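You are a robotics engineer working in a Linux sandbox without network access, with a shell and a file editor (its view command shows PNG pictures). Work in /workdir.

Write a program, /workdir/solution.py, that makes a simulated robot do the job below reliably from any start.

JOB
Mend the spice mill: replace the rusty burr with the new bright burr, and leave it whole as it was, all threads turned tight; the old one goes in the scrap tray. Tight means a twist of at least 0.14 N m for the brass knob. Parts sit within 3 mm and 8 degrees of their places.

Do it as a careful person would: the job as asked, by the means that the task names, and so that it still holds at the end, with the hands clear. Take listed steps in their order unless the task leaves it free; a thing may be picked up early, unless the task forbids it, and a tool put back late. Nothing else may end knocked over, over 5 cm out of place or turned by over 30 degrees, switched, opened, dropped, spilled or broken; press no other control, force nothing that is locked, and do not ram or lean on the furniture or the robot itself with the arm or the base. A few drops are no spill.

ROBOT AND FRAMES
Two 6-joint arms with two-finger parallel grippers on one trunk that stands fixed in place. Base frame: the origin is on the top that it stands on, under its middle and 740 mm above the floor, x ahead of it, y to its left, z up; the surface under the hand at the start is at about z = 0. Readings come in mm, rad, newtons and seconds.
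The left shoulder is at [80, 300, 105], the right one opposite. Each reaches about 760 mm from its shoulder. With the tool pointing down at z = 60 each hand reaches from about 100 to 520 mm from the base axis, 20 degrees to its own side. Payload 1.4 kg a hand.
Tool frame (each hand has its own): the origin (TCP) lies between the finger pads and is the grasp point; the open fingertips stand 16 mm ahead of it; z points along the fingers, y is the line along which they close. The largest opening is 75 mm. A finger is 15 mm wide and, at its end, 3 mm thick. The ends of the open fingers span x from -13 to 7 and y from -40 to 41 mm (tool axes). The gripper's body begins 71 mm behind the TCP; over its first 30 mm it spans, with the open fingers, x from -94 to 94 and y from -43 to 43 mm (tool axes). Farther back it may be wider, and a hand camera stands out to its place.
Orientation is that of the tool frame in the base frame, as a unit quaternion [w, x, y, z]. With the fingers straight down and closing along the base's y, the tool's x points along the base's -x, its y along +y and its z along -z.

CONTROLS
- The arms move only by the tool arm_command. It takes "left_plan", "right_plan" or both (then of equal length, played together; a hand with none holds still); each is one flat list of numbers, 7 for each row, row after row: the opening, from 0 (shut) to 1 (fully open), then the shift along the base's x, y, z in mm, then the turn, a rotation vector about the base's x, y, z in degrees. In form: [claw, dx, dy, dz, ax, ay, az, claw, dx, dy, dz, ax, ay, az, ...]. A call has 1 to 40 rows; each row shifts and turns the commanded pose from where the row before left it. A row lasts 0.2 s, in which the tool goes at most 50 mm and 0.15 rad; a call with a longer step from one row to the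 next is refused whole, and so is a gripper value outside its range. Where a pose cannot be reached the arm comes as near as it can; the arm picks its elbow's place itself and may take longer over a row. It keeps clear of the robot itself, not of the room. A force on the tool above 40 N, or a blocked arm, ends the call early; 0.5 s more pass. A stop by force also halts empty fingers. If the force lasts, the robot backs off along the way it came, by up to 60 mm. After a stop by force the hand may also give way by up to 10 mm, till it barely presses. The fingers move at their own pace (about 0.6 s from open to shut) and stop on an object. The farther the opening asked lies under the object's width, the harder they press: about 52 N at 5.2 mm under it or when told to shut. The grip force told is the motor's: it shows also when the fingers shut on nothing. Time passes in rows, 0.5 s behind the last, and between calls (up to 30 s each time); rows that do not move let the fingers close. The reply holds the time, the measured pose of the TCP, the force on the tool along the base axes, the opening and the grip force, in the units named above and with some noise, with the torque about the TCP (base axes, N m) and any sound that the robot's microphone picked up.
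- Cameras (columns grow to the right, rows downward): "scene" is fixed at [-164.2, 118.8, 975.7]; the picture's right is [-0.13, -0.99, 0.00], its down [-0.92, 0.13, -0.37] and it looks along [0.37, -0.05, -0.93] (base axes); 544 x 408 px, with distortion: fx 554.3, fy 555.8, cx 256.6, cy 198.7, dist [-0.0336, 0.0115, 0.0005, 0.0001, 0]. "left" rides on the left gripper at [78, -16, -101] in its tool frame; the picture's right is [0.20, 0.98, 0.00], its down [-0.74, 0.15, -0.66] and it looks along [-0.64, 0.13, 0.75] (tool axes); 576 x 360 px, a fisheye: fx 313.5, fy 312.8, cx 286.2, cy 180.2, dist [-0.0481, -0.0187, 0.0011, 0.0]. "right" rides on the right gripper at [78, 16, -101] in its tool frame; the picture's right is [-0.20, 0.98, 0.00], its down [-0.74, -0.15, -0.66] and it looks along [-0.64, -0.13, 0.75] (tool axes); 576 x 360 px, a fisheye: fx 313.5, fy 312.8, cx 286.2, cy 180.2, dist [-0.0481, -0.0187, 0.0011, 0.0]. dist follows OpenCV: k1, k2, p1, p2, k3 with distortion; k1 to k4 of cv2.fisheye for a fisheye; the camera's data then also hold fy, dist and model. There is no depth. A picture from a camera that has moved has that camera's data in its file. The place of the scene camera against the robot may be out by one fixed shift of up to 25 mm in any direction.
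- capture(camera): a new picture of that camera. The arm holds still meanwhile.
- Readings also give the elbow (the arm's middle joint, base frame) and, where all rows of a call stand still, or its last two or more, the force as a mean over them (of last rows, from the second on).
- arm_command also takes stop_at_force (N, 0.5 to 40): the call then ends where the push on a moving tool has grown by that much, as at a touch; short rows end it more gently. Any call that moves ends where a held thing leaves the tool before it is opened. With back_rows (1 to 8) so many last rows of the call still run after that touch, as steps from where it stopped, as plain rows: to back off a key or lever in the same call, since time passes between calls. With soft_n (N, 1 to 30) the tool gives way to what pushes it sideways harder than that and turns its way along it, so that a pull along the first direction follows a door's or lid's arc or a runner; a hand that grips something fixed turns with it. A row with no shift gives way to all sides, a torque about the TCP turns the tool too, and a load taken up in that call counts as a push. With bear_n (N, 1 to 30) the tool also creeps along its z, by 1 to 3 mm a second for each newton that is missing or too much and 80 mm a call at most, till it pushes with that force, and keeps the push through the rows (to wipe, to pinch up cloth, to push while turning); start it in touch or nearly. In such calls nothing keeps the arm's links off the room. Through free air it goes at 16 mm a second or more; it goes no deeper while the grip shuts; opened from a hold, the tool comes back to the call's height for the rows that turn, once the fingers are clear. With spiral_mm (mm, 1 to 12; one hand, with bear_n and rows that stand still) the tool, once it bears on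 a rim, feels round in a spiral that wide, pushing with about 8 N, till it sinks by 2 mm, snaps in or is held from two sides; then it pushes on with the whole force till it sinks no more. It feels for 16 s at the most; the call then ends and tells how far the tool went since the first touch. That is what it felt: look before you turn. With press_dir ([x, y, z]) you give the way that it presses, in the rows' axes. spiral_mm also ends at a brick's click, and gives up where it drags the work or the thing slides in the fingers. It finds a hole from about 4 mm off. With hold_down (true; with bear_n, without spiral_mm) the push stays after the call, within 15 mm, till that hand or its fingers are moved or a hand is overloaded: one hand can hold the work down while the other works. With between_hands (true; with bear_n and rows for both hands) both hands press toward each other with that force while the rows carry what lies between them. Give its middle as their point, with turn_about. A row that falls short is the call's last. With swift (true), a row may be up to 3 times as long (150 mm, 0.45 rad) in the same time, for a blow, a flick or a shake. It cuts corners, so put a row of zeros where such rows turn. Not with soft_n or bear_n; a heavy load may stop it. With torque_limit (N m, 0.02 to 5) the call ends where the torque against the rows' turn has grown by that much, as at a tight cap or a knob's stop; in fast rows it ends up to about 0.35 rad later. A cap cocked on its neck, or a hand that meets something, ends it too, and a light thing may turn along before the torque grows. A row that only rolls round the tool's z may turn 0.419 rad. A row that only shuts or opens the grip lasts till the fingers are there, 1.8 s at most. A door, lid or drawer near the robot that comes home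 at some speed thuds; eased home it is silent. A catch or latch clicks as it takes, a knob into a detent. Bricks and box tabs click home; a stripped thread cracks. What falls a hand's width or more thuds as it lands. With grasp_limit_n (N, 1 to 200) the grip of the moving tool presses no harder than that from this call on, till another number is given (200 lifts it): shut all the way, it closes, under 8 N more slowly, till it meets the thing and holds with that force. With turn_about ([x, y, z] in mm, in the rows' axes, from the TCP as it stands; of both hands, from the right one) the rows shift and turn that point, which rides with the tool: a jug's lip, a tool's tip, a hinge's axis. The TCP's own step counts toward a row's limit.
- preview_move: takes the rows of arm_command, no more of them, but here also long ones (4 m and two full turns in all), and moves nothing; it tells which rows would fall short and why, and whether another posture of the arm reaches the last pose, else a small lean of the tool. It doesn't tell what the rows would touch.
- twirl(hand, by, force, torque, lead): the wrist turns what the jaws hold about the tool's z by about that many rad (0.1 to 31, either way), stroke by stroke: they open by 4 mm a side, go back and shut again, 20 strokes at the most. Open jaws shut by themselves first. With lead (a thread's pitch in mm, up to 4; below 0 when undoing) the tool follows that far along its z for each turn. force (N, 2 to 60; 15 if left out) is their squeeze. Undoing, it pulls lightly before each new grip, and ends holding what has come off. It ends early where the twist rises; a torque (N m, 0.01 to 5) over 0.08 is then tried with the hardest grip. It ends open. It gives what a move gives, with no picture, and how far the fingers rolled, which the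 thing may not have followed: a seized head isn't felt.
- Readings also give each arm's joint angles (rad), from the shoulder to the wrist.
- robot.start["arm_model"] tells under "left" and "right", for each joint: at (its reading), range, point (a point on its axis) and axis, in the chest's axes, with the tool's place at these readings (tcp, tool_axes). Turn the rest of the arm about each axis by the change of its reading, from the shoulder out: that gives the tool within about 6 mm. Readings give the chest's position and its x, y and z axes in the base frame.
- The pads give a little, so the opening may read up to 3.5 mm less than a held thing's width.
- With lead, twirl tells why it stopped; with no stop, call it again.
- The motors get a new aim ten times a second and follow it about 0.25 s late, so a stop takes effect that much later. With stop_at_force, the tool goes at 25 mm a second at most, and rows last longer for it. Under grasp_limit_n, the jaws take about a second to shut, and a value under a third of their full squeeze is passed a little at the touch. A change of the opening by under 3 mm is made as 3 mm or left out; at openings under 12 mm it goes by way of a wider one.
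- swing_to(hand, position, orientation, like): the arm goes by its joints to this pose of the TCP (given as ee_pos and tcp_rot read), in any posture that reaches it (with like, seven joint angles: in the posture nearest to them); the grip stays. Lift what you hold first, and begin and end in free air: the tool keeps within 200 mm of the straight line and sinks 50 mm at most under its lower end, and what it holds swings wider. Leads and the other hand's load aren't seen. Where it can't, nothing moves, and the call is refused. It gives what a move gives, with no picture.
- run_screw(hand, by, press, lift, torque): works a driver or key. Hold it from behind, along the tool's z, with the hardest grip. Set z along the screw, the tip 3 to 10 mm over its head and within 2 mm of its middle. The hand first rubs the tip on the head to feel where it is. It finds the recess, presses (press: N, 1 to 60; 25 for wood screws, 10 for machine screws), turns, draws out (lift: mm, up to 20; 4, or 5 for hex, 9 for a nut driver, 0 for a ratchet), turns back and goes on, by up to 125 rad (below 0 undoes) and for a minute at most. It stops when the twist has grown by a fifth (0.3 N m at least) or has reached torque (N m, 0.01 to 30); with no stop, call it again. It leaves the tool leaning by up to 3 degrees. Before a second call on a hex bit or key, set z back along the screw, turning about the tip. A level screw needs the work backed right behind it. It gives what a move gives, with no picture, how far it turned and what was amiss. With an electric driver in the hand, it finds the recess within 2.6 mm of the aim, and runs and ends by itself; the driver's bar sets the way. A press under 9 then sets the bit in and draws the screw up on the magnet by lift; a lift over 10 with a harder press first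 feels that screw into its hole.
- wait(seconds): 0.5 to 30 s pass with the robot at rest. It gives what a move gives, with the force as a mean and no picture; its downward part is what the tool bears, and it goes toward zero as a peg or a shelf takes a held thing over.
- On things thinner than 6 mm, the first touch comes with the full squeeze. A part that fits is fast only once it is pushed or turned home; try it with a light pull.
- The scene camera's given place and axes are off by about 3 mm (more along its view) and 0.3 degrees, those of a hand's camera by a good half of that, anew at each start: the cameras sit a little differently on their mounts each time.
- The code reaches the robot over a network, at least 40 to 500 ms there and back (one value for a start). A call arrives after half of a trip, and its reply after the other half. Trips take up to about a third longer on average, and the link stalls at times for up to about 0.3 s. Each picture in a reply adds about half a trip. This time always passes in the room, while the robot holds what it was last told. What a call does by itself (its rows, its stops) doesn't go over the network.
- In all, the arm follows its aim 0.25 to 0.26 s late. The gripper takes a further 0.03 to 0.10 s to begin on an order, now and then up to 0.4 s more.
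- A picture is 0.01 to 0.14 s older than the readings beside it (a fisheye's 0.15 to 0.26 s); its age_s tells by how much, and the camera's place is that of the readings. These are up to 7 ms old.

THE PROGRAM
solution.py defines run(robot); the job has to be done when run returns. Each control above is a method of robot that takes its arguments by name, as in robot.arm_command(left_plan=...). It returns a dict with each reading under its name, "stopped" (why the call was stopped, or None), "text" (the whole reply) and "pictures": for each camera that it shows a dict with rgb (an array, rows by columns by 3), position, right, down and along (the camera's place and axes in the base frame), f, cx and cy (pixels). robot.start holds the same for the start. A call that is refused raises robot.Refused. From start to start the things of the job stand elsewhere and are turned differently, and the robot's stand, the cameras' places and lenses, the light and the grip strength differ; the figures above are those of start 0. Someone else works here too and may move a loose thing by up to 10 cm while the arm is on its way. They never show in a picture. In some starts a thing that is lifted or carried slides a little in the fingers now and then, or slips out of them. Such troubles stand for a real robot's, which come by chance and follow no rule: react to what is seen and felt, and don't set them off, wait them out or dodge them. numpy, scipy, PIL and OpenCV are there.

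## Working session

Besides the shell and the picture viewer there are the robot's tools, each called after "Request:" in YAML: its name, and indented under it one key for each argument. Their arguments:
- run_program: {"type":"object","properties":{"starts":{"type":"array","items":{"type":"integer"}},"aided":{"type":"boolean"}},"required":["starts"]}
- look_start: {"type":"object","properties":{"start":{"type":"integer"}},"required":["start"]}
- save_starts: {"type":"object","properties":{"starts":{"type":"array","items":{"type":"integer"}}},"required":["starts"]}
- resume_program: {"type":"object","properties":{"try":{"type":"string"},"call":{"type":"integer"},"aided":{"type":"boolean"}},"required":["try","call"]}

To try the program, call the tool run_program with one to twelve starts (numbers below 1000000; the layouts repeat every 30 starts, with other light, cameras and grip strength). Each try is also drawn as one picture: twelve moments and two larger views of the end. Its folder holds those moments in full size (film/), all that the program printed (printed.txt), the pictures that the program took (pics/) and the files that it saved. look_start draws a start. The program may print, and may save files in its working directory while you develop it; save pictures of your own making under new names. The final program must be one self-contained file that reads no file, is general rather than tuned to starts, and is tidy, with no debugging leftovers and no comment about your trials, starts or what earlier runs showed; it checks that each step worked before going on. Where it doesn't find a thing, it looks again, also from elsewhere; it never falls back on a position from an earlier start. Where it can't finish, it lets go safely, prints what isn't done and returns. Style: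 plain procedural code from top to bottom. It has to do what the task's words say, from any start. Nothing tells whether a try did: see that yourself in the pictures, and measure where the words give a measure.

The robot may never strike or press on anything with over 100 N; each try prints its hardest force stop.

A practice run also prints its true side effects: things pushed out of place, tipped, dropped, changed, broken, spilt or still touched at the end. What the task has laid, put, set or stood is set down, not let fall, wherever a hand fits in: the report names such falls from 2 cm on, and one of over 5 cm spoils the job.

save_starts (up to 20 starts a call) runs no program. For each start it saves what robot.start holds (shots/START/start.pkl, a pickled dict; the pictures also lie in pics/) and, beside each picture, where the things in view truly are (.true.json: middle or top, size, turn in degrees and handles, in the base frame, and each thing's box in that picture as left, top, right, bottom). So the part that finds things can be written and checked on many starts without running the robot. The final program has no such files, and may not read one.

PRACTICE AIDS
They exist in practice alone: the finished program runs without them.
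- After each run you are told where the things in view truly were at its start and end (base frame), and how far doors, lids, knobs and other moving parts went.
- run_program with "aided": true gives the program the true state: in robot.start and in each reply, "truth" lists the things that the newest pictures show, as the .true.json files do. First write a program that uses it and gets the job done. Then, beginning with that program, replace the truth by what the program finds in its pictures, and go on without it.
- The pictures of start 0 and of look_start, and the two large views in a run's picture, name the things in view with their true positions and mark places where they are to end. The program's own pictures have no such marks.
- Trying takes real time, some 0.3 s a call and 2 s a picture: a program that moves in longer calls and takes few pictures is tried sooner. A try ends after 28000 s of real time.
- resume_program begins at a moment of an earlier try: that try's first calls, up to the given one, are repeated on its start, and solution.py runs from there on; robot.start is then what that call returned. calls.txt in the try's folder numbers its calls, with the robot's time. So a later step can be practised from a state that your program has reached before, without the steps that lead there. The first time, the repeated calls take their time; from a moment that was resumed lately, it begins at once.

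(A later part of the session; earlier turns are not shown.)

View /workdir/tmp/ov0.png

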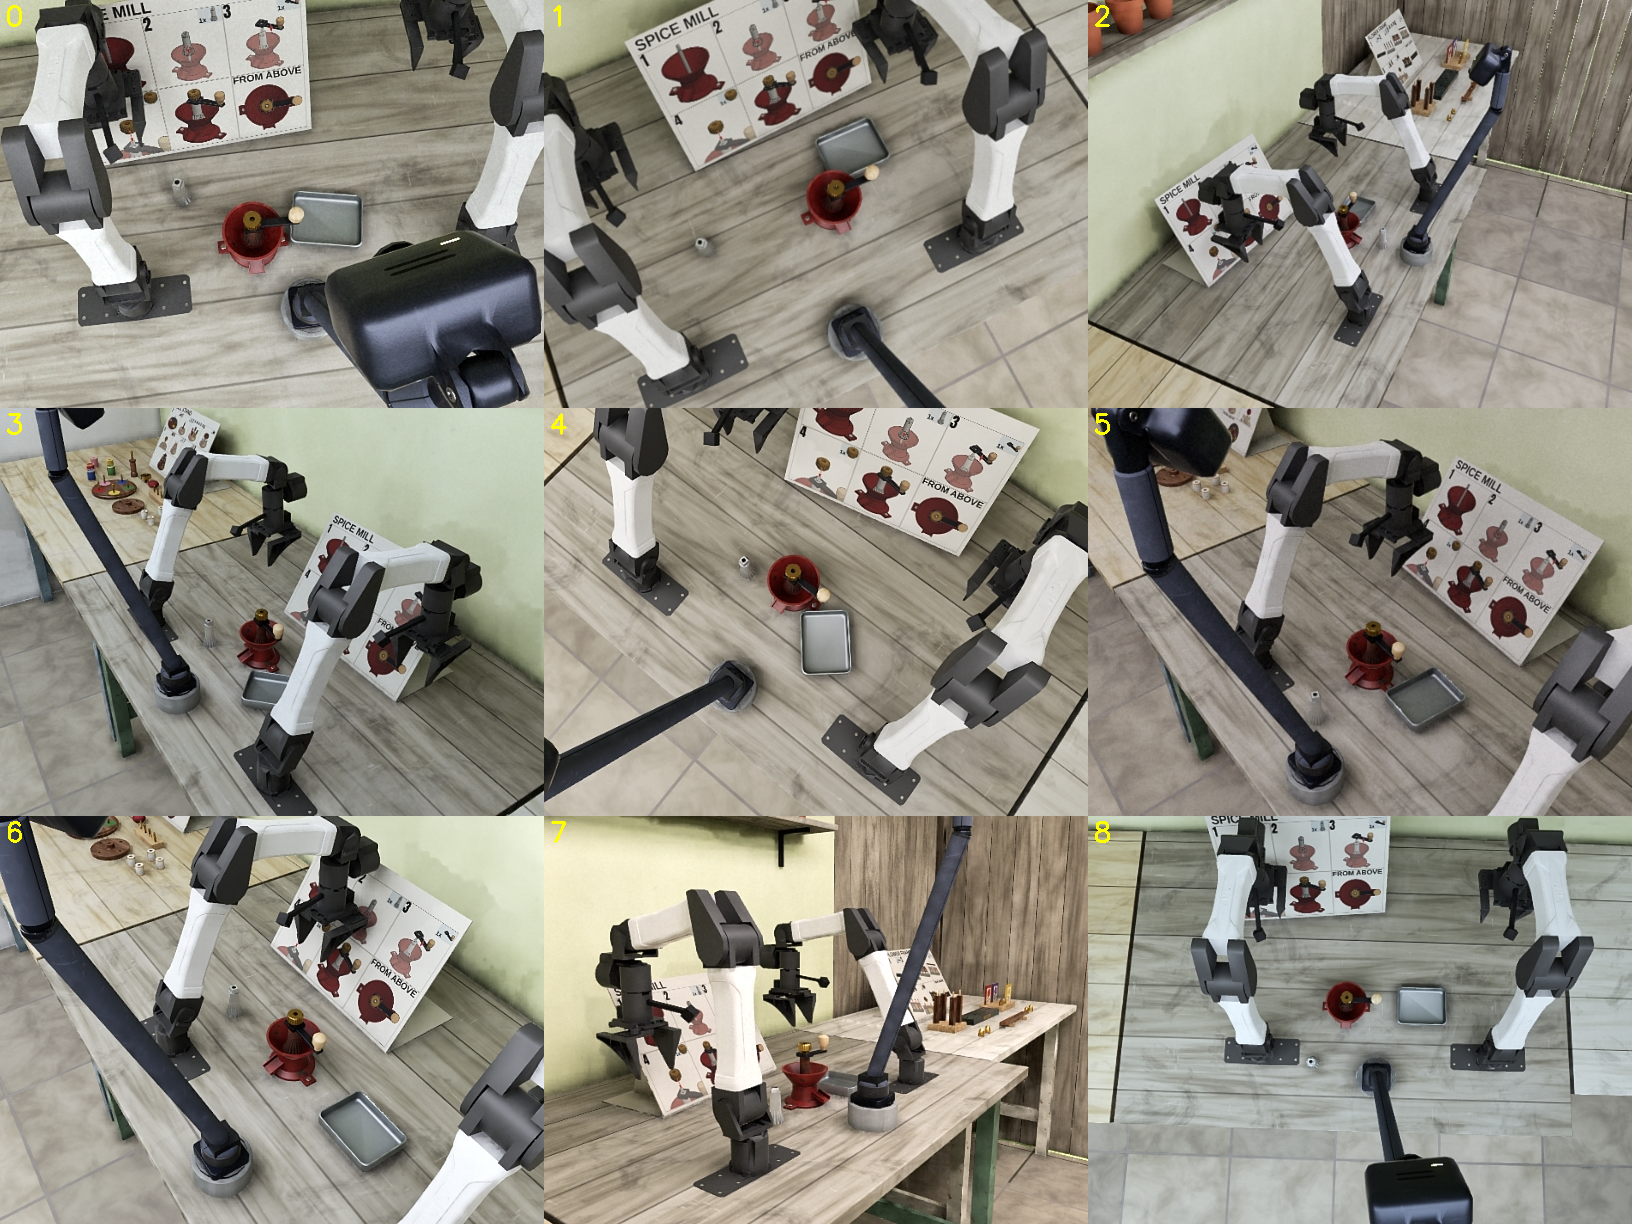

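View /workdir/tmp/ov1.png

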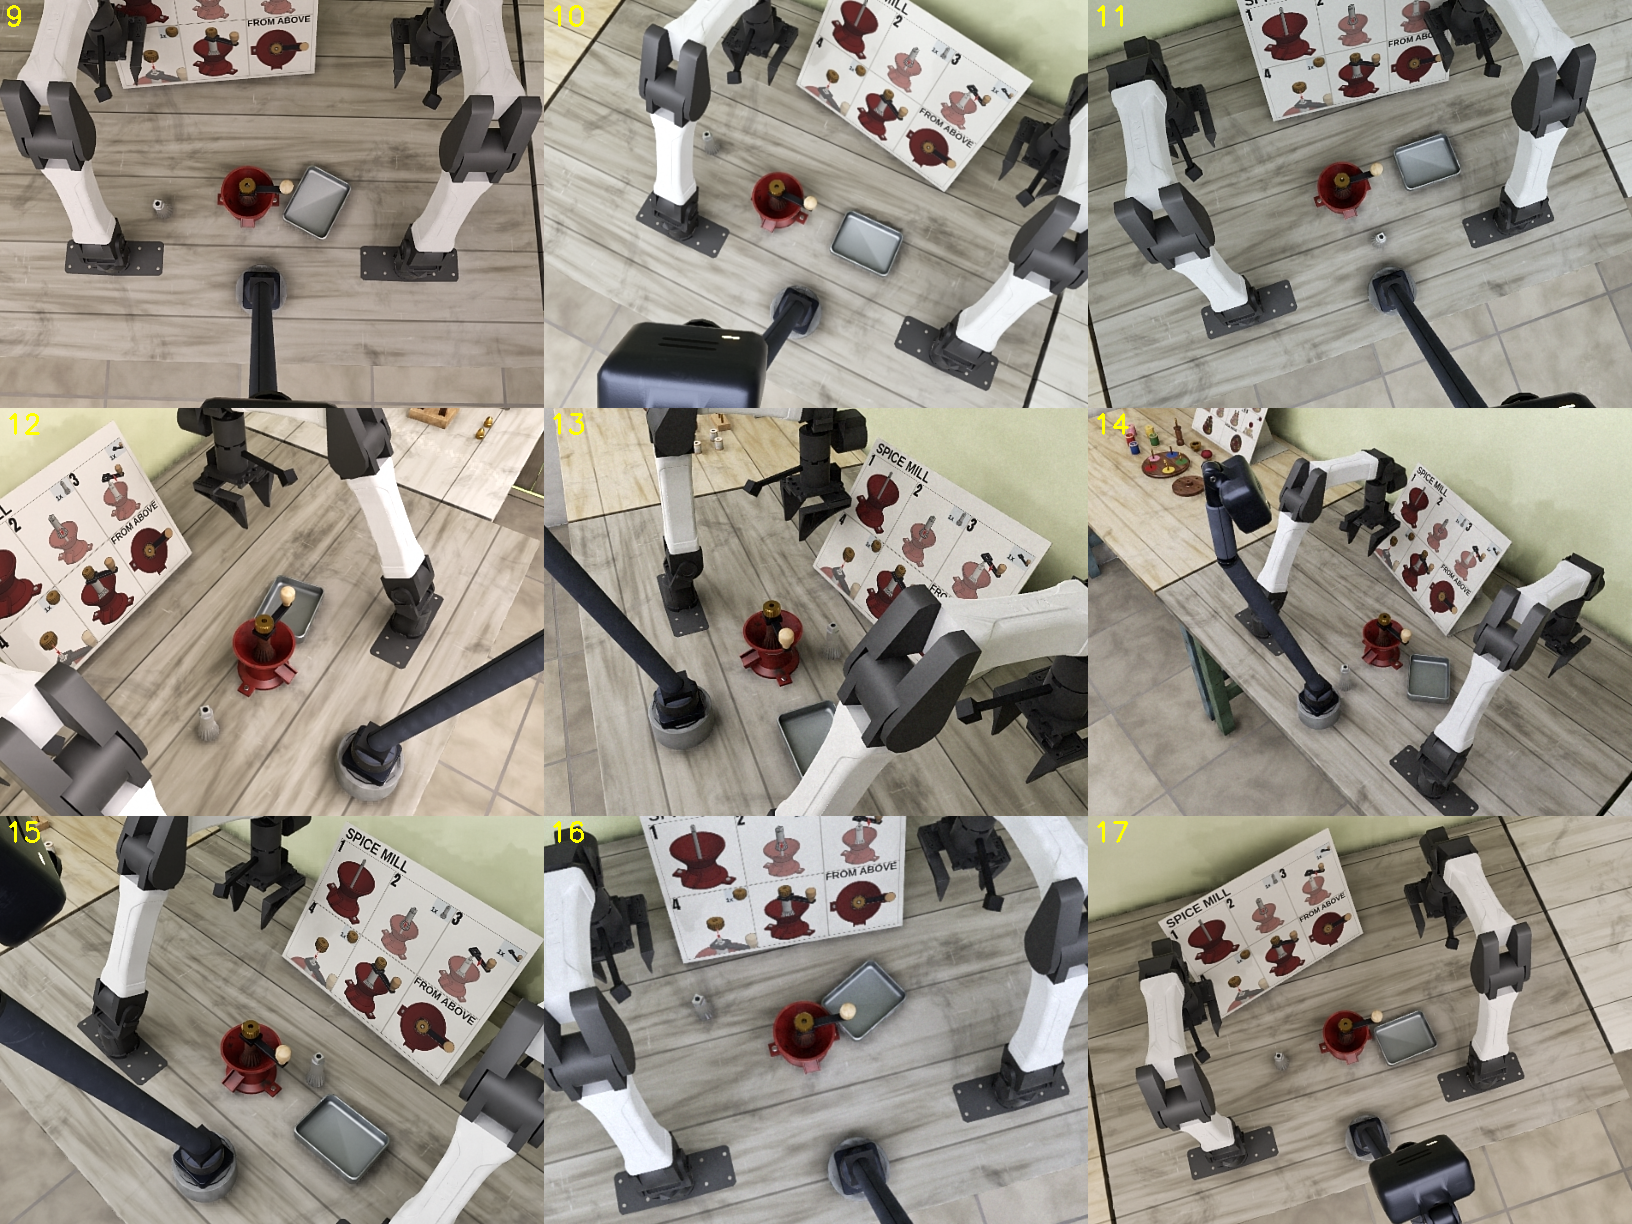

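View /workdir/tmp/ov3.png

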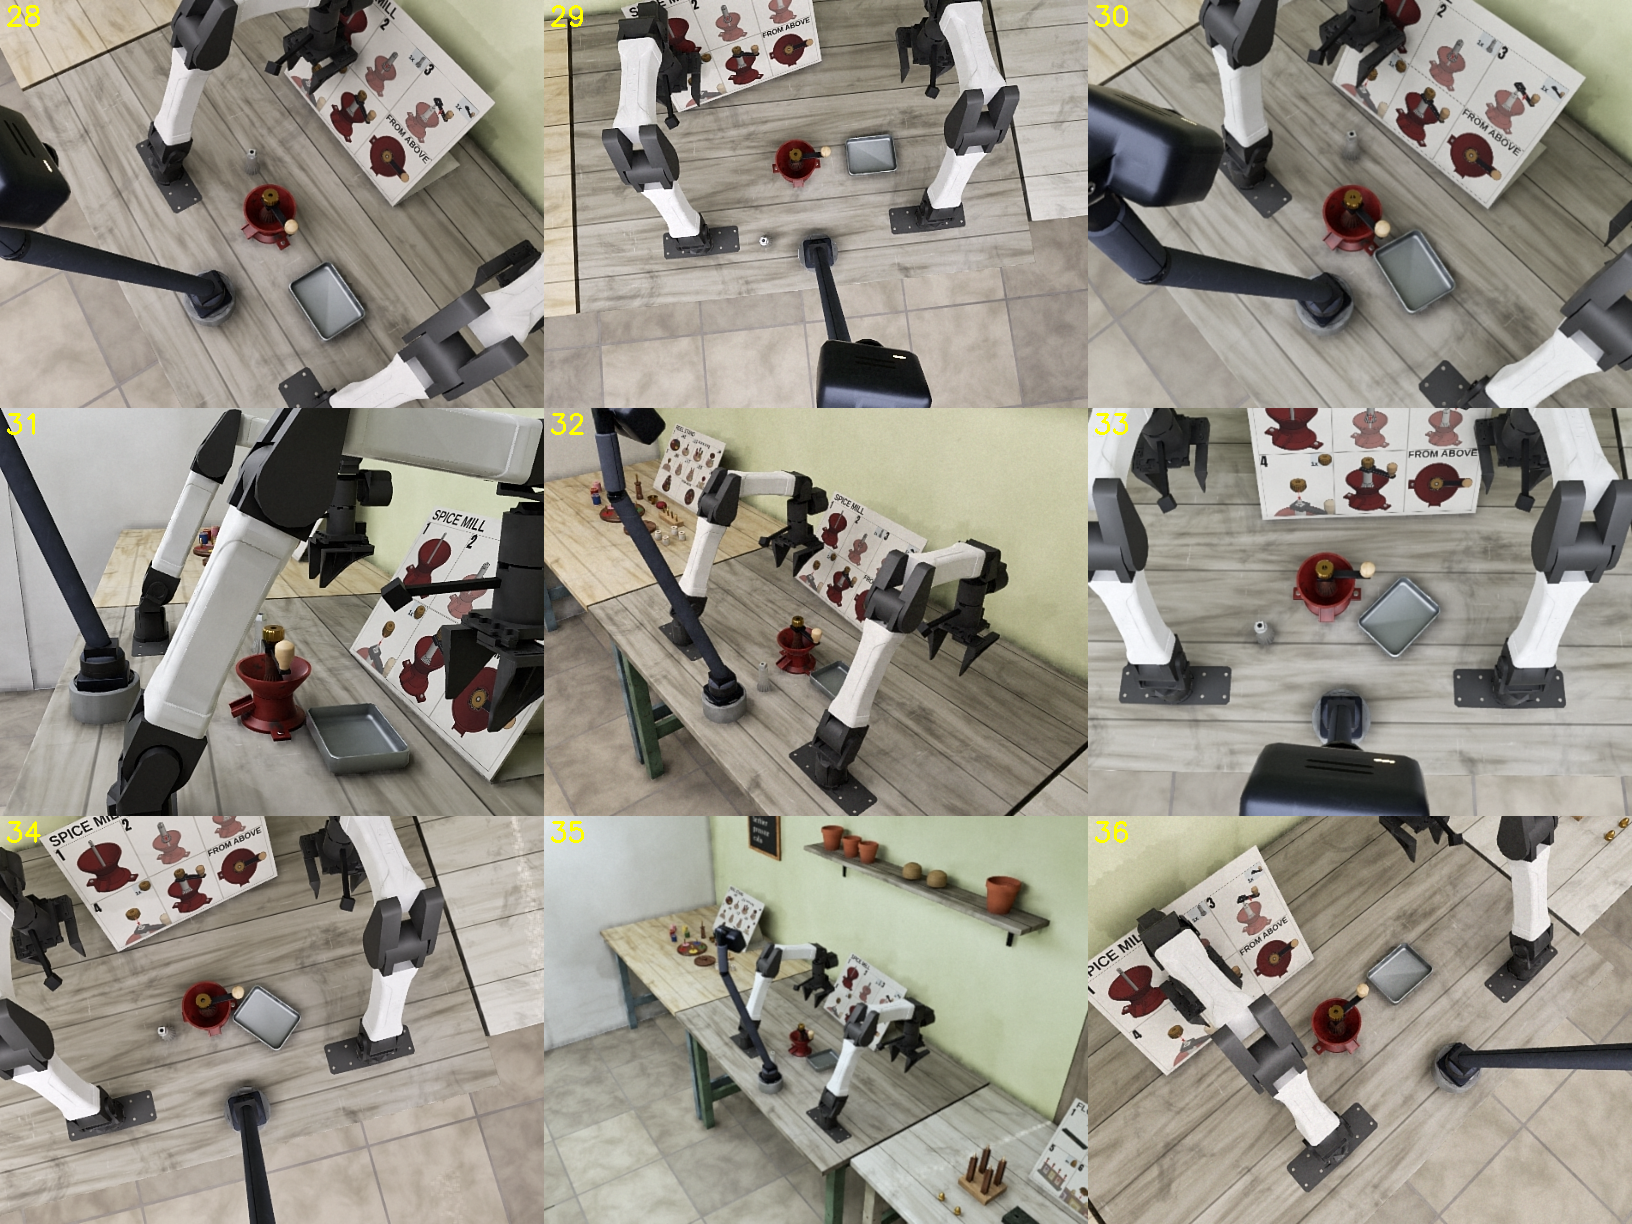

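```bash
cd /workdir && cat > tmp/kin.py <<'E'
import numpy as np, pickle
from scipy.spatial.transform import Rotation as Rot
from scipy.optimize import least_squares
d=pickle.load(open('/workdir/shots/0/start.pkl','rb'))
AM=d['arm_model']; CH=np.array([0,0,105.])
def fk(hand,q,AM=AM):
    m=AM[hand]; R=np.eye(3); t=np.zeros(3); pts=[]
    for i in range(7):
        a=np.array(m['axis'][i]); p=np.array(m['point'][i])
        pts.append(R@p+t+CH)
        if not a.any(): continue
        Ri=Rot.from_rotvec(a/np.linalg.norm(a)*(q[i]-m['at'][i])).as_matrix()
        t=t+R@(p-Ri@p); R=R@Ri
    return R@np.array(m['tcp'])+t+CH, R@np.array(m['tool_axes']).T, pts
def ik(hand,p,Rm,q0=None):
    m=AM[hand]; idx=[0,1,3,4,5,6]
    lo=np.array([m['range'][i][0] for i in idx]); hi=np.array([m['range'][i][1] for i in idx])
    q0=np.array(m['at'] if q0 is None else q0)
    def f(x):
        q=q0.copy(); q[idx]=x; pp,RR,_=fk(hand,q)
        return np.r_[pp-p,200*Rot.from_matrix(RR@Rm.T).as_rotvec()]
    s=least_squares(f,np.clip(q0[idx],lo+1e-3,hi-1e-3),bounds=(lo,hi))
    q=q0.copy(); q[idx]=s.x
    return q,np.linalg.norm(s.fun)
DOWN=np.diag([-1.,1,-1])
def ori(yaw,lean=0,side=0):
    return Rot.from_euler('ZYX',[yaw,-lean,side],degrees=True).as_matrix()@DOWN
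if __name__=='__main__':
    for hand,xy in [('left',(235,30)),('left',(135,80)),('left',(235,130)),('left',(235,-20)),('left',(235,-70)),('right',(235,-70)),('right',(235,30))]:
        b=np.array([60,300 if hand=='left' else -300]); az=np.degrees(np.arctan2(xy[1]-b[1],xy[0]-b[0]))
        for dy in (0,45,90,-45,-90):
          out=[]
          for lean in (0,10,20,30,45):
            zmax=None
            for z in range(60,400,5):
                q,e=ik(hand,np.array([*xy,z]),ori(az+dy,lean))
                if e<0.5: zmax=z
                elif zmax: break
            out.append(zmax)
          print(hand,xy,round(az),dy,out)
E
python3 tmp/kin.py
```

```text
left (235, 30) -57 0 [160, 205, 255, 305, 375]
left (235, 30) -57 45 [165, 195, 230, 260, 315]
left (235, 30) -57 90 [170, 170, 165, 150, 125]
left (235, 30) -57 -45 [165, 195, 230, 260, 315]
left (235, 30) -57 -90 [170, 170, 165, 150, 125]
left (135, 80) -71 0 [180, 215, 255, 300, 370]
left (135, 80) -71 45 [180, 205, 230, 255, 285]
left (135, 80) -71 90 [175, 175, 165, 150, 115]
left (135, 80) -71 -45 [180, 205, 230, 255, 285]
left (135, 80) -71 -90 [175, 175, 165, 150, 115]
left (235, 130) -44 0 [180, 215, 255, 300, 370]
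left (235, 130) -44 45 [180, 205, 230, 255, 290]
left (235, 130) -44 90 [180, 175, 165, 155, 120]
left (235, 130) -44 -45 [180, 205, 230, 255, 290]
left (235, 130) -44 -90 [180, 175, 165, 155, 120]
left (235, -20) -61 0 [135, 190, 245, 295, 370]
left (235, -20) -61 45 [145, 180, 220, 255, 310]
left (235, -20) -61 90 [160, 155, 150, 140, 115]
left (235, -20) -61 -45 [145, 180, 220, 255, 310]
left (235, -20) -61 -90 [160, 155, 150, 140, 115]
left (235, -70) -65 0 [100, 165, 225, 275, 350]
left (235, -70) -65 45 [115, 155, 200, 240, 300]
left (235, -70) -65 90 [135, 135, 130, 120, 90]
left (235, -70) -65 -45 [115, 155, 200, 240, 300]
left (235, -70) -65 -90 [135, 135, 130, 120, 90]
right (235, -70) 53 0 [170, 215, 260, 305, 375]
right (235, -70) 53 45 [175, 205, 235, 265, 310]
right (235, -70) 53 90 [175, 175, 170, 155, 125]
right (235, -70) 53 -45 [175, 205, 235, 265, 310]
right (235, -70) 53 -90 [175, 175, 170, 155, 125]
right (235, 30) 62 0 [130, 185, 240, 290, 365]
right (235, 30) 62 45 [140, 180, 215, 250, 310]
right (235, 30) 62 90 [155, 155, 145, 135, 110]
right (235, 30) 62 -45 [140, 180, 215, 250, 310]
right (235, 30) 62 -90 [155, 155, 145, 135, 110]
```

```bash
cd /workdir && mkdir -p dev && cat > dev/lib0.py <<'E'
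import numpy as np, pickle, os, sys
from scipy.spatial.transform import Rotation as Rot
DOWN=np.diag([-1.,1,-1])
def ori(yaw,lean=0,side=0):
    return Rot.from_euler('ZYX',[yaw,-lean,side],degrees=True).as_matrix()@DOWN
def pose(r,h):
    w,x,y,z=r[h+'_tcp_rot']
    return np.array(r[h+'_ee_pos'],float),Rot.from_quat([x,y,z,w]).as_matrix()
def ang(R):
    a=Rot.from_matrix(R@DOWN).as_euler('ZYX',degrees=True); return np.round([a[0],-a[1],a[2]],1)
S={}
LOG=[]
def init(robot):
    S['robot']=robot; S['r']=robot.start
    for h in ('left','right'):
        p,R=pose(robot.start,h); S[h]=dict(p=p,R=R,claw=robot.start[h+'_finger_gap']/75.)
        S[h]['claw']=min(1.,S[h]['claw'])
def show(h,tag=''):
    r=S['r']; p,R=pose(r,h); c=S[h]
    print(f"{tag} t={r['time_s']} p={p} a={ang(R)} dp={np.round(p-c['p'],1)} dR={np.round(Rot.from_matrix(R@c['R'].T).as_rotvec(degrees=True),1)} F={r[h+'_ft_force']} T={r[h+'_wrist_torque']} gap={r[h+'_finger_gap']} g={r[h+'_grip_force']} q={r[h+'_joint angles']} stop={r['stopped']}")
def go(h,p=None,R=None,claw=None,step=25,still=0,rstep=0.12,**kw):
    c=S[h]
    p=c['p'] if p is None else np.array(p,float); R=c['R'] if R is None else R
    claw=c['claw'] if claw is None else claw
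    d=p-c['p']; rv=Rot.from_matrix(R@c['R'].T).as_rotvec()
    n=int(max(1,np.ceil(np.linalg.norm(d)/step),np.ceil(np.linalg.norm(rv)/rstep)))
    rows=[claw,*(d/n),*np.degrees(rv/n)]*n+[claw,0,0,0,0,0,0]*still
    r=S['robot'].arm_command(**{h+'_plan':[float(v) for v in rows]},**kw)
    c.update(p=p,R=R,claw=claw); S['r']=r
    return r
def snap(cam,tag=''):
    r=S['robot'].capture(camera=cam)
    LOG.append((tag,r)); return r
def dump(name='log.pkl'):
    pickle.dump(LOG,open(name,'wb'))
E
cat > dev/ex1.py <<'E'
def run(robot):
    init(robot); print(os.getcwd(), os.listdir('.'), sys.version)
    h='left'
    r=go(h,(300,200,170),ori(-30,20)); show(h); print(r['text']); print(r.keys(), r['pictures'].keys())
    r=go(h,still=3); show(h)
    r=go(h,still=3); show(h)
    go(h,(330,100,200),ori(-10,30)); show(h); r=snap(h,'leaf'); print(r['text'])
    go(h,(400,90,220),ori(0,30)); show(h); snap(h,'leaf')
    go(h,(400,-30,220),ori(-10,30)); show(h); snap(h,'leaf')
    go(h,(300,100,220),ori(-30,25)); show(h)
    go(h,(170,200,170),ori(-60,5)); show(h); snap(h,'far')
    go(h,(195,95,165),ori(-57,0)); show(h); snap(h,'near')
    go(h,(235,30,165),ori(-57,0)); show(h); snap(h,'over')
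    go(h,(200,85,150),ori(-57,30)); show(h); snap(h,'lean')
    go(h,(180,175,110),ori(-57,0)); show(h); snap(h,'burr')
    go(h,(205,135,100),ori(-57,0)); show(h); snap(h,'burr')
    dump()
E
cat dev/lib0.py dev/ex1.py > solution.py
```

```text
(no output)
```

Request:
run_program:
  starts: [4]
  aided: true

```text
start 4: the program ran to its end; ended at 23 s after 22 calls; force stops 0; side effects: none; picture: runs/004_start4/film.png
truly, at the start (base frame, mm): bright burr middle [207.0, 135.0, 36.0], turned -97.0 degrees; mill crank middle [235.0, -5.0, 123.0], turned -90.0 degrees; brass knob middle [235.0, 30.0, 124.0], turned -90.0 degrees; rusty burr middle [235.0, 30.0, 78.0], turned -90.0 degrees; scrap tray top [185.0, -91.0, 4.0], turned -140.0 degrees; mill leaflet middle [562.0, 23.0, 133.0], turned -78.0 degrees; scrap tray middle [185.0, -91.0, 13.0], turned -140.0 degrees
truly, at the end (base frame, mm): bright burr middle [207.0, 135.0, 36.0], turned -97.0 degrees; mill crank middle [235.0, -5.0, 123.0], turned -90.0 degrees; brass knob middle [235.0, 30.0, 124.0], turned -90.0 degrees; rusty burr middle [235.0, 30.0, 78.0], turned -90.0 degrees; scrap tray top [185.0, -91.0, 4.0], turned -140.0 degrees; scrap tray middle [185.0, -91.0, 13.0], turned -140.0 degrees; mill leaflet middle [562.0, 23.0, 133.0], turned -78.0 degrees
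]) dict_keys([])
 t=3.2 p=[298.6 202.2 168.9] a=[-28.7  19.2   0. ] dp=[-1.4  2.2 -1.1] dR=[0.4 0.6 1.3] F=[2.4, -1.3, 2.8] T=[0.03, 0.11, 0.06] gap=75.0 g=0.0 q=[0.382, -0.183, 0.0, 1.812, 1.178, 1.531, -0.112] stop=None
 t=4.7 p=[298.5 202.2 168.8] a=[-28.8  19.3  -0.1] dp=[-1.5  2.2 -1.2] dR=[0.3 0.7 1.2] F=[2.3, -0.6, 2.4] T=[0.02, 0.07, 0.1] gap=75.0 g=0.1 q=[0.384, -0.183, 0.0, 1.812, 1.178, 1.531, -0.112] stop=None
 t=6.3 p=[322.6 104.4 194. ] a=[-12.6  28.1   0.2] dp=[-7.4  4.4 -6. ] dR=[ 0.5  1.9 -2.5] F=[-2.9, 2.9, -3.0] T=[0.06, 0.09, -0.1] gap=75.0 g=0.1 q=[0.698, -0.016, 0.0, 1.59, 1.127, 1.792, 0.429] stop=None
taken
 t=7.7 p=[398.4  86.8 219.9] a=[-1.  31.  -1.4] dp=[-1.6 -3.2 -0.1] dR=[-1.2 -1.  -1.7] F=[-3.0, 1.6, -3.5] T=[-0.06, 0.0, -0.12] gap=75.0 g=0.1 q=[0.621, 0.264, 0.0, 1.18, 1.227, 1.845, 0.529] stop=None
 t=9.6 p=[401.3 -20.9 222.2] a=[-9.2 30.7 -1.6] dp=[1.3 9.1 2.2] dR=[-1.5 -0.5 -0. ] F=[-4.0, 4.8, -5.1] T=[-0.06, -0.02, -0.07] gap=75.0 g=0.2 q=[0.808, 0.696, 0.0, 0.496, 1.491, 1.861, 0.572] stop=None
 t=11.8 p=[299.1 108.9 219.8] a=[-28.   25.1   0.4] dp=[-0.9  8.9 -0.2] dR=[ 0.3 -0.3  2.2] F=[1.5, -2.2, 3.6] T=[0.04, 0.02, 0.09] gap=75.0 g=0.0 q=[0.698, -0.042, 0.0, 1.499, 1.255, 1.667, 0.192] stop=None
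 t=13.8 p=[175.5 207.9 171.3] a=[-57.1   6.6   1.1] dp=[5.5 7.9 1.3] dR=[-0.8 -1.8  3. ] F=[2.2, -0.1, 1.8] T=[-0.01, -0.08, 0.07] gap=75.0 g=0.0 q=[0.738, -0.396, 0.0, 1.941, 1.48, 1.56, -0.258] stop=None
 t=15.8 p=[188.6 110.5 162.7] a=[-57.   -0.5  -0.4] dp=[-6.4 15.5 -2.3] dR=[0.2 0.7 0. ] F=[-0.7, 3.0, -3.6] T=[-0.01, 0.03, -0.07] gap=75.0 g=0.1 q=[0.974, 0.021, 0.0, 1.656, 1.475, 1.564, -0.021] stop=None
 t=17.4 p=[235.5  41.6 164.5] a=[-56.6   1.2  -0.3] dp=[ 0.5 11.6 -0.5] dR=[-1.1 -0.4  0.4] F=[-2.7, 3.9, -3.9] T=[-0.08, 0.02, -0.03] gap=75.0 g=0.0 q=[0.974, 0.325, 0.0, 1.285, 1.511, 1.566, -0.014] stop=None
 t=19.3 p=[195.5 100.1 151.3] a=[-56.   28.3   0.1] dp=[-4.5 15.1  1.3] dR=[1.5 0.9 1. ] F=[0.2, -0.9, 2.8] T=[0.08, -0.03, 0.01] gap=75.0 g=0.0 q=[0.976, -0.401, 0.0, 2.07, 0.979, 1.571, -0.002] stop=None
 t=21.1 p=[181.8 175.4 113.6] a=[-55.6   3.    0. ] dp=[1.8 0.4 3.6] dR=[-2.5 -1.7  1.4] F=[-0.9, -1.3, 1.3] T=[-0.09, 0.02, 0.09] gap=75.0 g=0.0 q=[0.824, -0.257, 0.0, 2.086, 1.262, 1.562, -0.145] stop=None
 t=22.4 p=[198.2 154.   96.2] a=[-56.6  -1.1  -0.6] dp=[-6.8 19.  -3.8] dR=[0.6 1.1 0.4] F=[-1.1, 3.5, -2.4] T=[0.0, 0.09, -0.05] gap=75.0 g=0.0 q=[0.838, -0.079, 0.0, 2.019, 1.222, 1.562, -0.15] stop=None
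```

```bash
cd /workdir && ls -R runs/004_start4 | head -70; head -40 runs/004_start4/printed.txt | cut -c1-400; cat runs/004_start4/calls.txt | cut -c1-200 | head -8
```

```text
runs/004_start4:
calls.txt
film
film.png
log.pkl
pics
printed.txt
solution.py

runs/004_start4/film:
00_0s.png
01_0s.png
02_6s.png
03_6s.png
04_12s.png
05_12s.png
06_17s.png
07_17s.png
08_22s.png
09_22s.png
10_23s.png
11_23s.png

runs/004_start4/pics:
000_left.json
000_left.png
000_right.json
000_right.png
000_scene.json
000_scene.png
006_left.json
006_left.png
008_left.json
008_left.png
010_left.json
010_left.png
014_left.json
014_left.png
016_left.json
016_left.png
019_left.json
019_left.png
021_left.json
021_left.png
023_left.json
023_left.png
025_left.json
025_left.png
/workdir/runs/004_start4 ['.link', 'solution.py', 'printed.txt', 'pics'] 3.13.15 (main, Aug  5 2026, 12:25:43) [GCC 15.3.0]
 t=1.8 p=[297.7 202.6 170.2] a=[-28.5  19.1  -0. ] dp=[-2.3  2.6  0.2] dR=[0.4 0.8 1.5] F=[2.3, -0.8, 3.2] T=[0.06, 0.0, 0.06] gap=75.0 g=0.0 q=[0.382, -0.182, 0.0, 1.805, 1.187, 1.532, -0.108] stop=None
time_s: 1.8
left_ee_pos: [297.7, 202.6, 170.2]
left_tcp_rot: [0.161, 0.243, 0.956, -0.041]
left_ft_force: [2.3, -0.8, 3.2]
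left_wrist_torque: [0.06, 0.0, 0.06]
left_finger_gap: 75.0
left_grip_force: 0.0
left_joint angles: [0.382, -0.182, 0.0, 1.805, 1.187, 1.532, -0.108]
left_elbow: [34.2, 310.0, 364.9]
right_ee_pos: [399.0, -293.4, 121.1]
right_tcp_rot: [-0.01, 0.002, 1.0, 0.007]
right_ft_force: [-0.1, 0.3, 0.2]
right_wrist_torque: [0.02, 0.01, 0.01]
right_finger_gap: 75.0
right_grip_force: 0.0
right_joint angles: [0.01, 0.454, 0.0, 1.286, 1.421, 1.555, 0.014]
right_elbow: [196.2, -299.1, 342.1]
left joints allow a turn about the tool's z of: [2.094, -2.269]
chest position: [0.0, 0.0, 104.7]
chest axes: [[1.0, 0.0, 0.0], [0.0, 1.0, 0.0], [0.0, 0.0, 1.0]]
dict_keys(['stopped', 'text', 'time_s', 'left_ee_pos', 'left_tcp_rot', 'left_ft_force', 'left_wrist_torque', 'left_finger_gap', 'left_grip_force', 'left_joint angles', 'left_elbow', 'right_ee_pos', 'right_tcp_rot', 'right_ft_force', 'right_wrist_torque', 'right_finger_gap', 'right_grip_force', 'right_joint angles', 'right_elbow', "left joints allow a turn about the tool's z of", 'chest position', 
 t=3.2 p=[298.6 202.2 168.9] a=[-28.7  19.2   0. ] dp=[-1.4  2.2 -1.1] dR=[0.4 0.6 1.3] F=[2.4, -1.3, 2.8] T=[0.03, 0.11, 0.06] gap=75.0 g=0.0 q=[0.382, -0.183, 0.0, 1.812, 1.178, 1.531, -0.112] stop=None
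 t=4.7 p=[298.5 202.2 168.8] a=[-28.8  19.3  -0.1] dp=[-1.5  2.2 -1.2] dR=[0.3 0.7 1.2] F=[2.3, -0.6, 2.4] T=[0.02, 0.07, 0.1] gap=75.0 g=0.1 q=[0.384, -0.183, 0.0, 1.812, 1.178, 1.531, -0.112] stop=None
 t=6.3 p=[322.6 104.4 194. ] a=[-12.6  28.1   0.2] dp=[-7.4  4.4 -6. ] dR=[ 0.5  1.9 -2.5] F=[-2.9, 2.9, -3.0] T=[0.06, 0.09, -0.1] gap=75.0 g=0.1 q=[0.698, -0.016, 0.0, 1.59, 1.127, 1.792, 0.429] stop=None
taken
 t=7.7 p=[398.4  86.8 219.9] a=[-1.  31.  -1.4] dp=[-1.6 -3.2 -0.1] dR=[-1.2 -1.  -1.7] F=[-3.0, 1.6, -3.5] T=[-0.06, 0.0, -0.12] gap=75.0 g=0.1 q=[0.621, 0.264, 0.0, 1.18, 1.227, 1.845, 0.529] stop=None
 t=9.6 p=[401.3 -20.9 222.2] a=[-9.2 30.7 -1.6] dp=[1.3 9.1 2.2] dR=[-1.5 -0.5 -0. ] F=[-4.0, 4.8, -5.1] T=[-0.06, -0.02, -0.07] gap=75.0 g=0.2 q=[0.808, 0.696, 0.0, 0.496, 1.491, 1.861, 0.572] stop=None
 t=11.8 p=[299.1 108.9 219.8] a=[-28.   25.1   0.4] dp=[-0.9  8.9 -0.2] dR=[ 0.3 -0.3  2.2] F=[1.5, -2.2, 3.6] T=[0.04, 0.02, 0.09] gap=75.0 g=0.0 q=[0.698, -0.042, 0.0, 1.499, 1.255, 1.667, 0.192] stop=None
 t=13.8 p=[175.5 207.9 171.3] a=[-57.1   6.6   1.1] dp=[5.5 7.9 1.3] dR=[-0.8 -1.8  3. ] F=[2.2, -0.1, 1.8] T=[-0.01, -0.08, 0.07] gap=75.0 g=0.0 q=[0.738, -0.396, 0.0, 1.941, 1.48, 1.56, -0.258] stop=None
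 t=15.8 p=[188.6 110.5 162.7] a=[-57.   -0.5  -0.4] dp=[-6.4 15.5 -2.3] dR=[0.2 0.7 0. ] F=[-0.7, 3.0, -3.6] T=[-0.01, 0.03, -0.07] gap=75.0 g=0.1 q=[0.974, 0.021, 0.0, 1.656, 1.475, 1.564, -0.021] stop=None
 t=17.4 p=[235.5  41.6 164.5] a=[-56.6   1.2  -0.3] dp=[ 0.5 11.6 -0.5] dR=[-1.1 -0.4  0.4] F=[-2.7, 3.9, -3.9] T=[-0.08, 0.02, -0.03] gap=75.0 g=0.0 q=[0.974, 0.325, 0.0, 1.285, 1.511, 1.566, -0.014] stop=None
 t=19.3 p=[195.5 100.1 151.3] a=[-56.   28.3   0.1] dp=[-4.5 15.1  1.3] dR=[1.5 0.9 1. ] F=[0.2, -0.9, 2.8] T=[0.08, -0.03, 0.01] gap=75.0 g=0.0 q=[0.976, -0.401, 0.0, 2.07, 0.979, 1.571, -0.002] stop=None
 t=21.1 p=[181.8 175.4 113.6] a=[-55.6   3.    0. ] dp=[1.8 0.4 3.6] dR=[-2.5 -1.7  1.4] F=[-0.9, -1.3, 1.3] T=[-0.09, 0.02, 0.09] gap=75.0 g=0.0 q=[0.824, -0.257, 0.0, 2.086, 1.262, 1.562, -0.145] stop=None
 t=22.4 p=[198.2 154.   96.2] a=[-56.6  -1.1  -0.6] dp=[-6.8 19.  -3.8] dR=[0.6 1.1 0.4] F=[-1.1, 3.5, -2.4] T=[0.0, 0.09, -0.05] gap=75.0 g=0.0 q=[0.838, -0.079, 0.0, 2.019, 1.222, 1.562, -0.15] stop=None
1 1.8 s arm_command
2 3.2 s arm_command
3 4.7 s arm_command
4 6.3 s arm_command
5 6.4 s capture
6 7.7 s arm_command
7 7.9 s capture
8 9.6 s arm_command
```

```bash
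cd /workdir && cat > tmp/mont.py <<'E'
import sys, cv2, numpy as np, os
# usage: mont.py out cols scale files...
out,cols,sc=sys.argv[1],int(sys.argv[2]),float(sys.argv[3])
ims=[]
for f in sys.argv[4:]:
    crop=None
    if '@' in f: f,c=f.split('@'); crop=[int(v) for v in c.split(',')]
    im=cv2.imread(f)
    if crop: im=im[crop[1]:crop[3],crop[0]:crop[2]]
    im=cv2.resize(im,None,fx=sc,fy=sc,interpolation=cv2.INTER_CUBIC if sc>1 else cv2.INTER_AREA)
    cv2.putText(im,os.path.basename(f)[:-4],(3,14),0,0.5,(0,255,255),1)
    ims.append(im)
H=max(i.shape[0] for i in ims); W=max(i.shape[1] for i in ims)
ims=[cv2.copyMakeBorder(i,0,H-i.shape[0],0,W-i.shape[1],0) for i in ims]
while len(ims)%cols: ims.append(np.zeros_like(ims[0]))
cv2.imwrite(out,np.vstack([np.hstack(ims[i:i+cols]) for i in range(0,len(ims),cols)]))
E
python3 tmp/mont.py tmp/m.png 3 1 runs/004_start4/pics/0{06,08,10,14,16,19,21,23,25}_left.png
```

```text
(no output)
```

View /workdir/tmp/m.png

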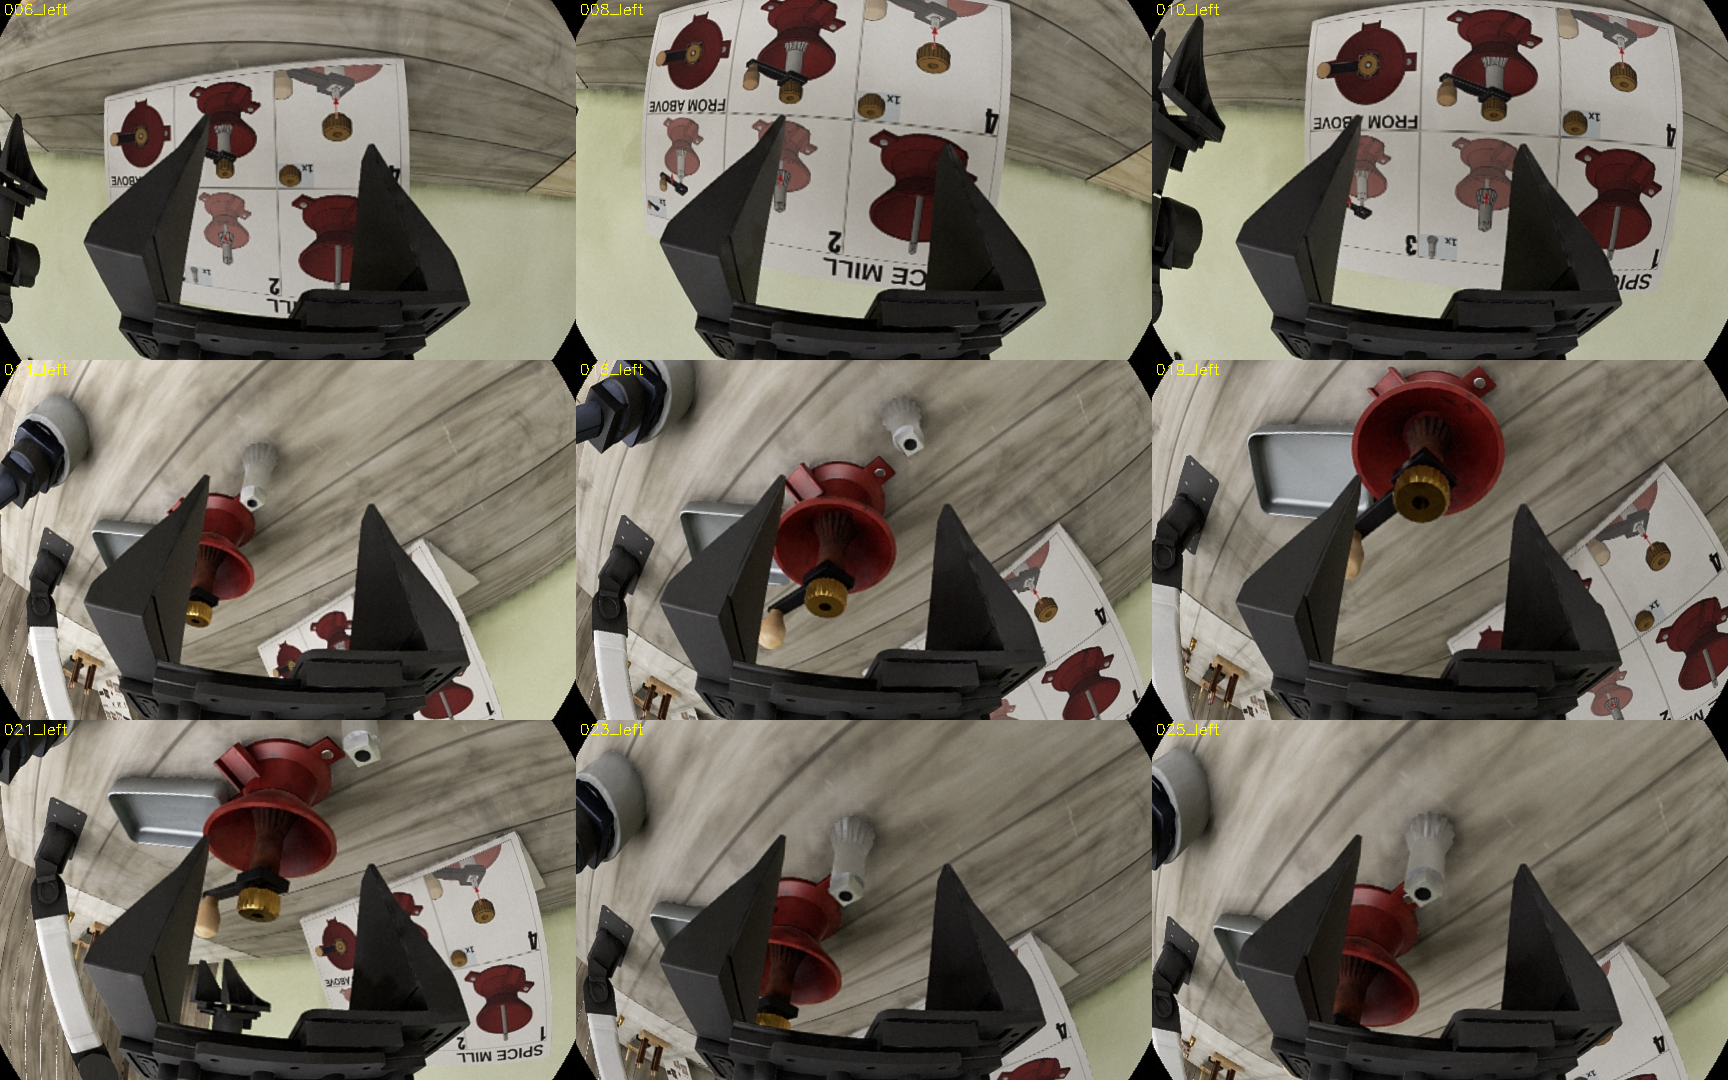

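```bash
cd /workdir && P=runs/004_start4/pics; python3 tmp/mont.py tmp/m.png 3 3 $P/008_left.png@250,0,430,150 $P/010_left.png@260,0,440,150 $P/010_left.png@260,120,440,270 $P/019_left.png@180,20,360,170 $P/021_left.png@180,70,360,220 $P/025_left.png@190,70,370,220
```

```text
(no output)
```

View /workdir/tmp/m.png

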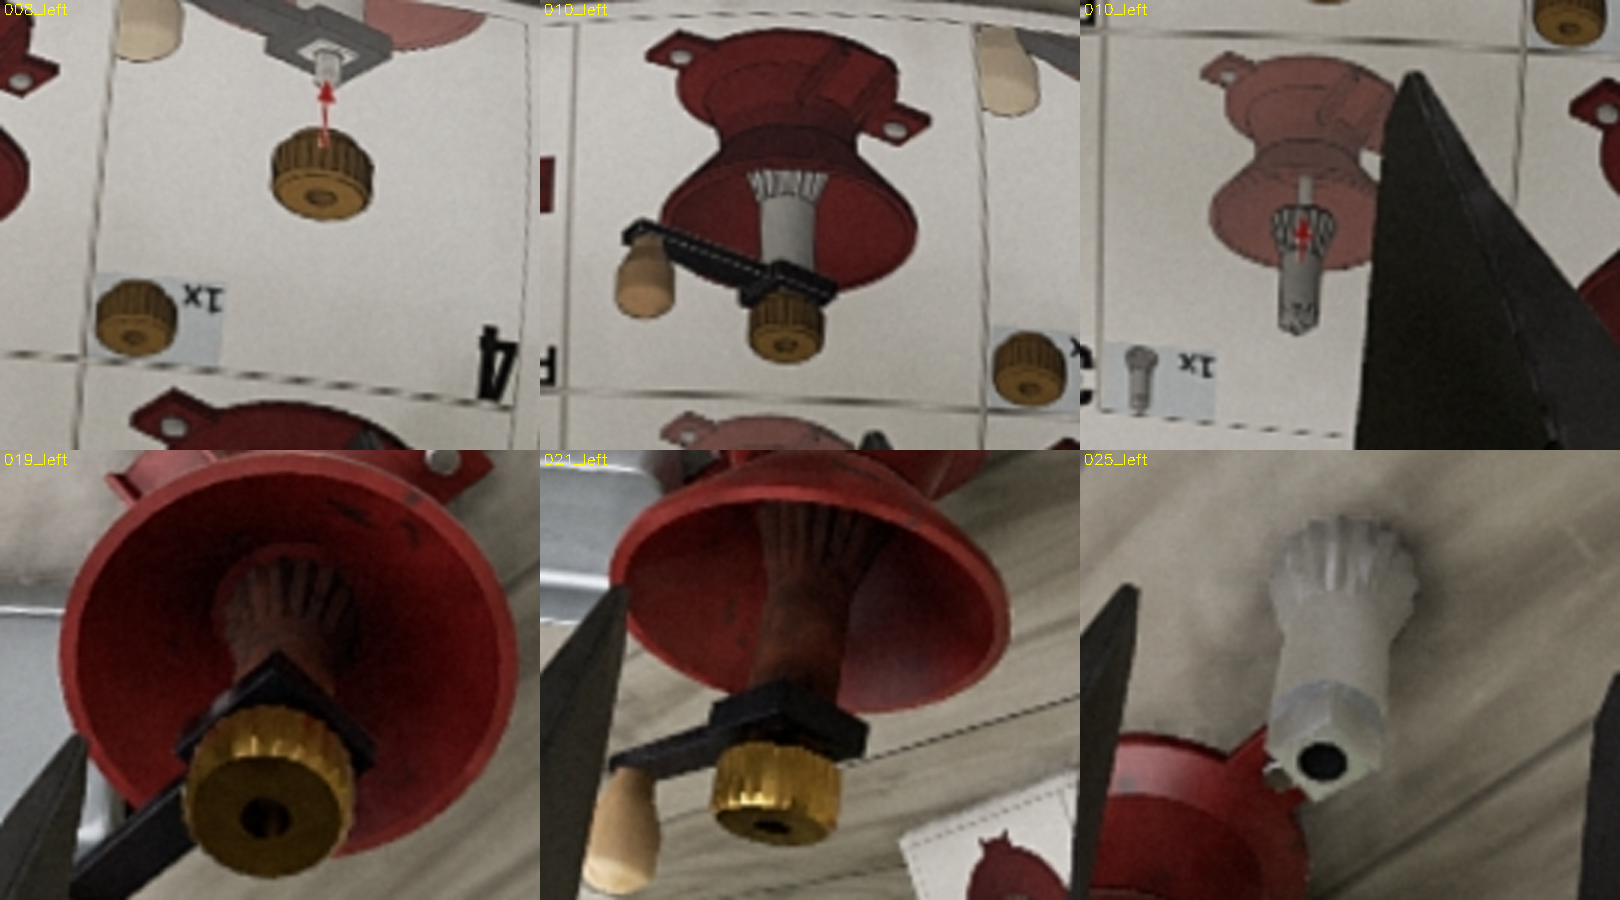

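```bash
cd /workdir && cat > dev/ex2.py <<'E'
def run(robot):
    init(robot)
    h='left'
    def rec(tag):
        r=S['r']; LOG.append((tag,S[h]['p'].copy(),S[h]['R'].copy(),{k:v for k,v in r.items() if k!='pictures'}))
    rec('start')
    P=np.array([230,120,200.]); R=ori(-50,20)
    go(h,P,R); rec('arrive')
    t=np.array([np.sin(np.radians(50)),np.cos(np.radians(50)),0]); rad=np.array([np.cos(np.radians(50)),-np.sin(np.radians(50)),0])
    for name,ax in (('tan',t),('rad',rad),('z',np.array([0,0,1.]))):
        for k in list(range(0,32,4))+list(range(28,-32,-4))+list(range(-28,1,4)):
            go(h,P+ax*k*(1 if name=='tan' else .5),R); rec(name)
    for amp in (30,20):
        for sgn in (1,-1):
            go(h,P+sgn*(t*40+rad*20+[0,0,15]),R); go(h,P,R); rec('pre')
            rows=[]; prev=np.zeros(3)
            for i in range(12):
                cur=(t*amp+rad*amp*.3+np.array([0,0,amp*.3]))*(1-i/11)*(-1)**i
                d=cur-prev; prev=cur
                rows+= [1,*(d/2),0,0,0]*2
            S['r']=robot.arm_command(left_plan=[float(v) for v in rows]); rec('dither')
    S['r']=robot.wait(seconds=5); rec('wait')
    S['r']=robot.swing_to(hand=h,position=[230,120,200],orientation=[float(v) for v in np.roll(Rot.from_matrix(R).as_quat(),1)]); rec('swing'); print(S['r']['text'])
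    print(robot.preview_move(left_plan=[1,0,0,200,0,0,0])['text'])
    pickle.dump((robot.start['arm_model'],LOG),open('log.pkl','wb'))
E
cat dev/lib0.py dev/ex2.py > solution.py
```

```text
(no output)
```

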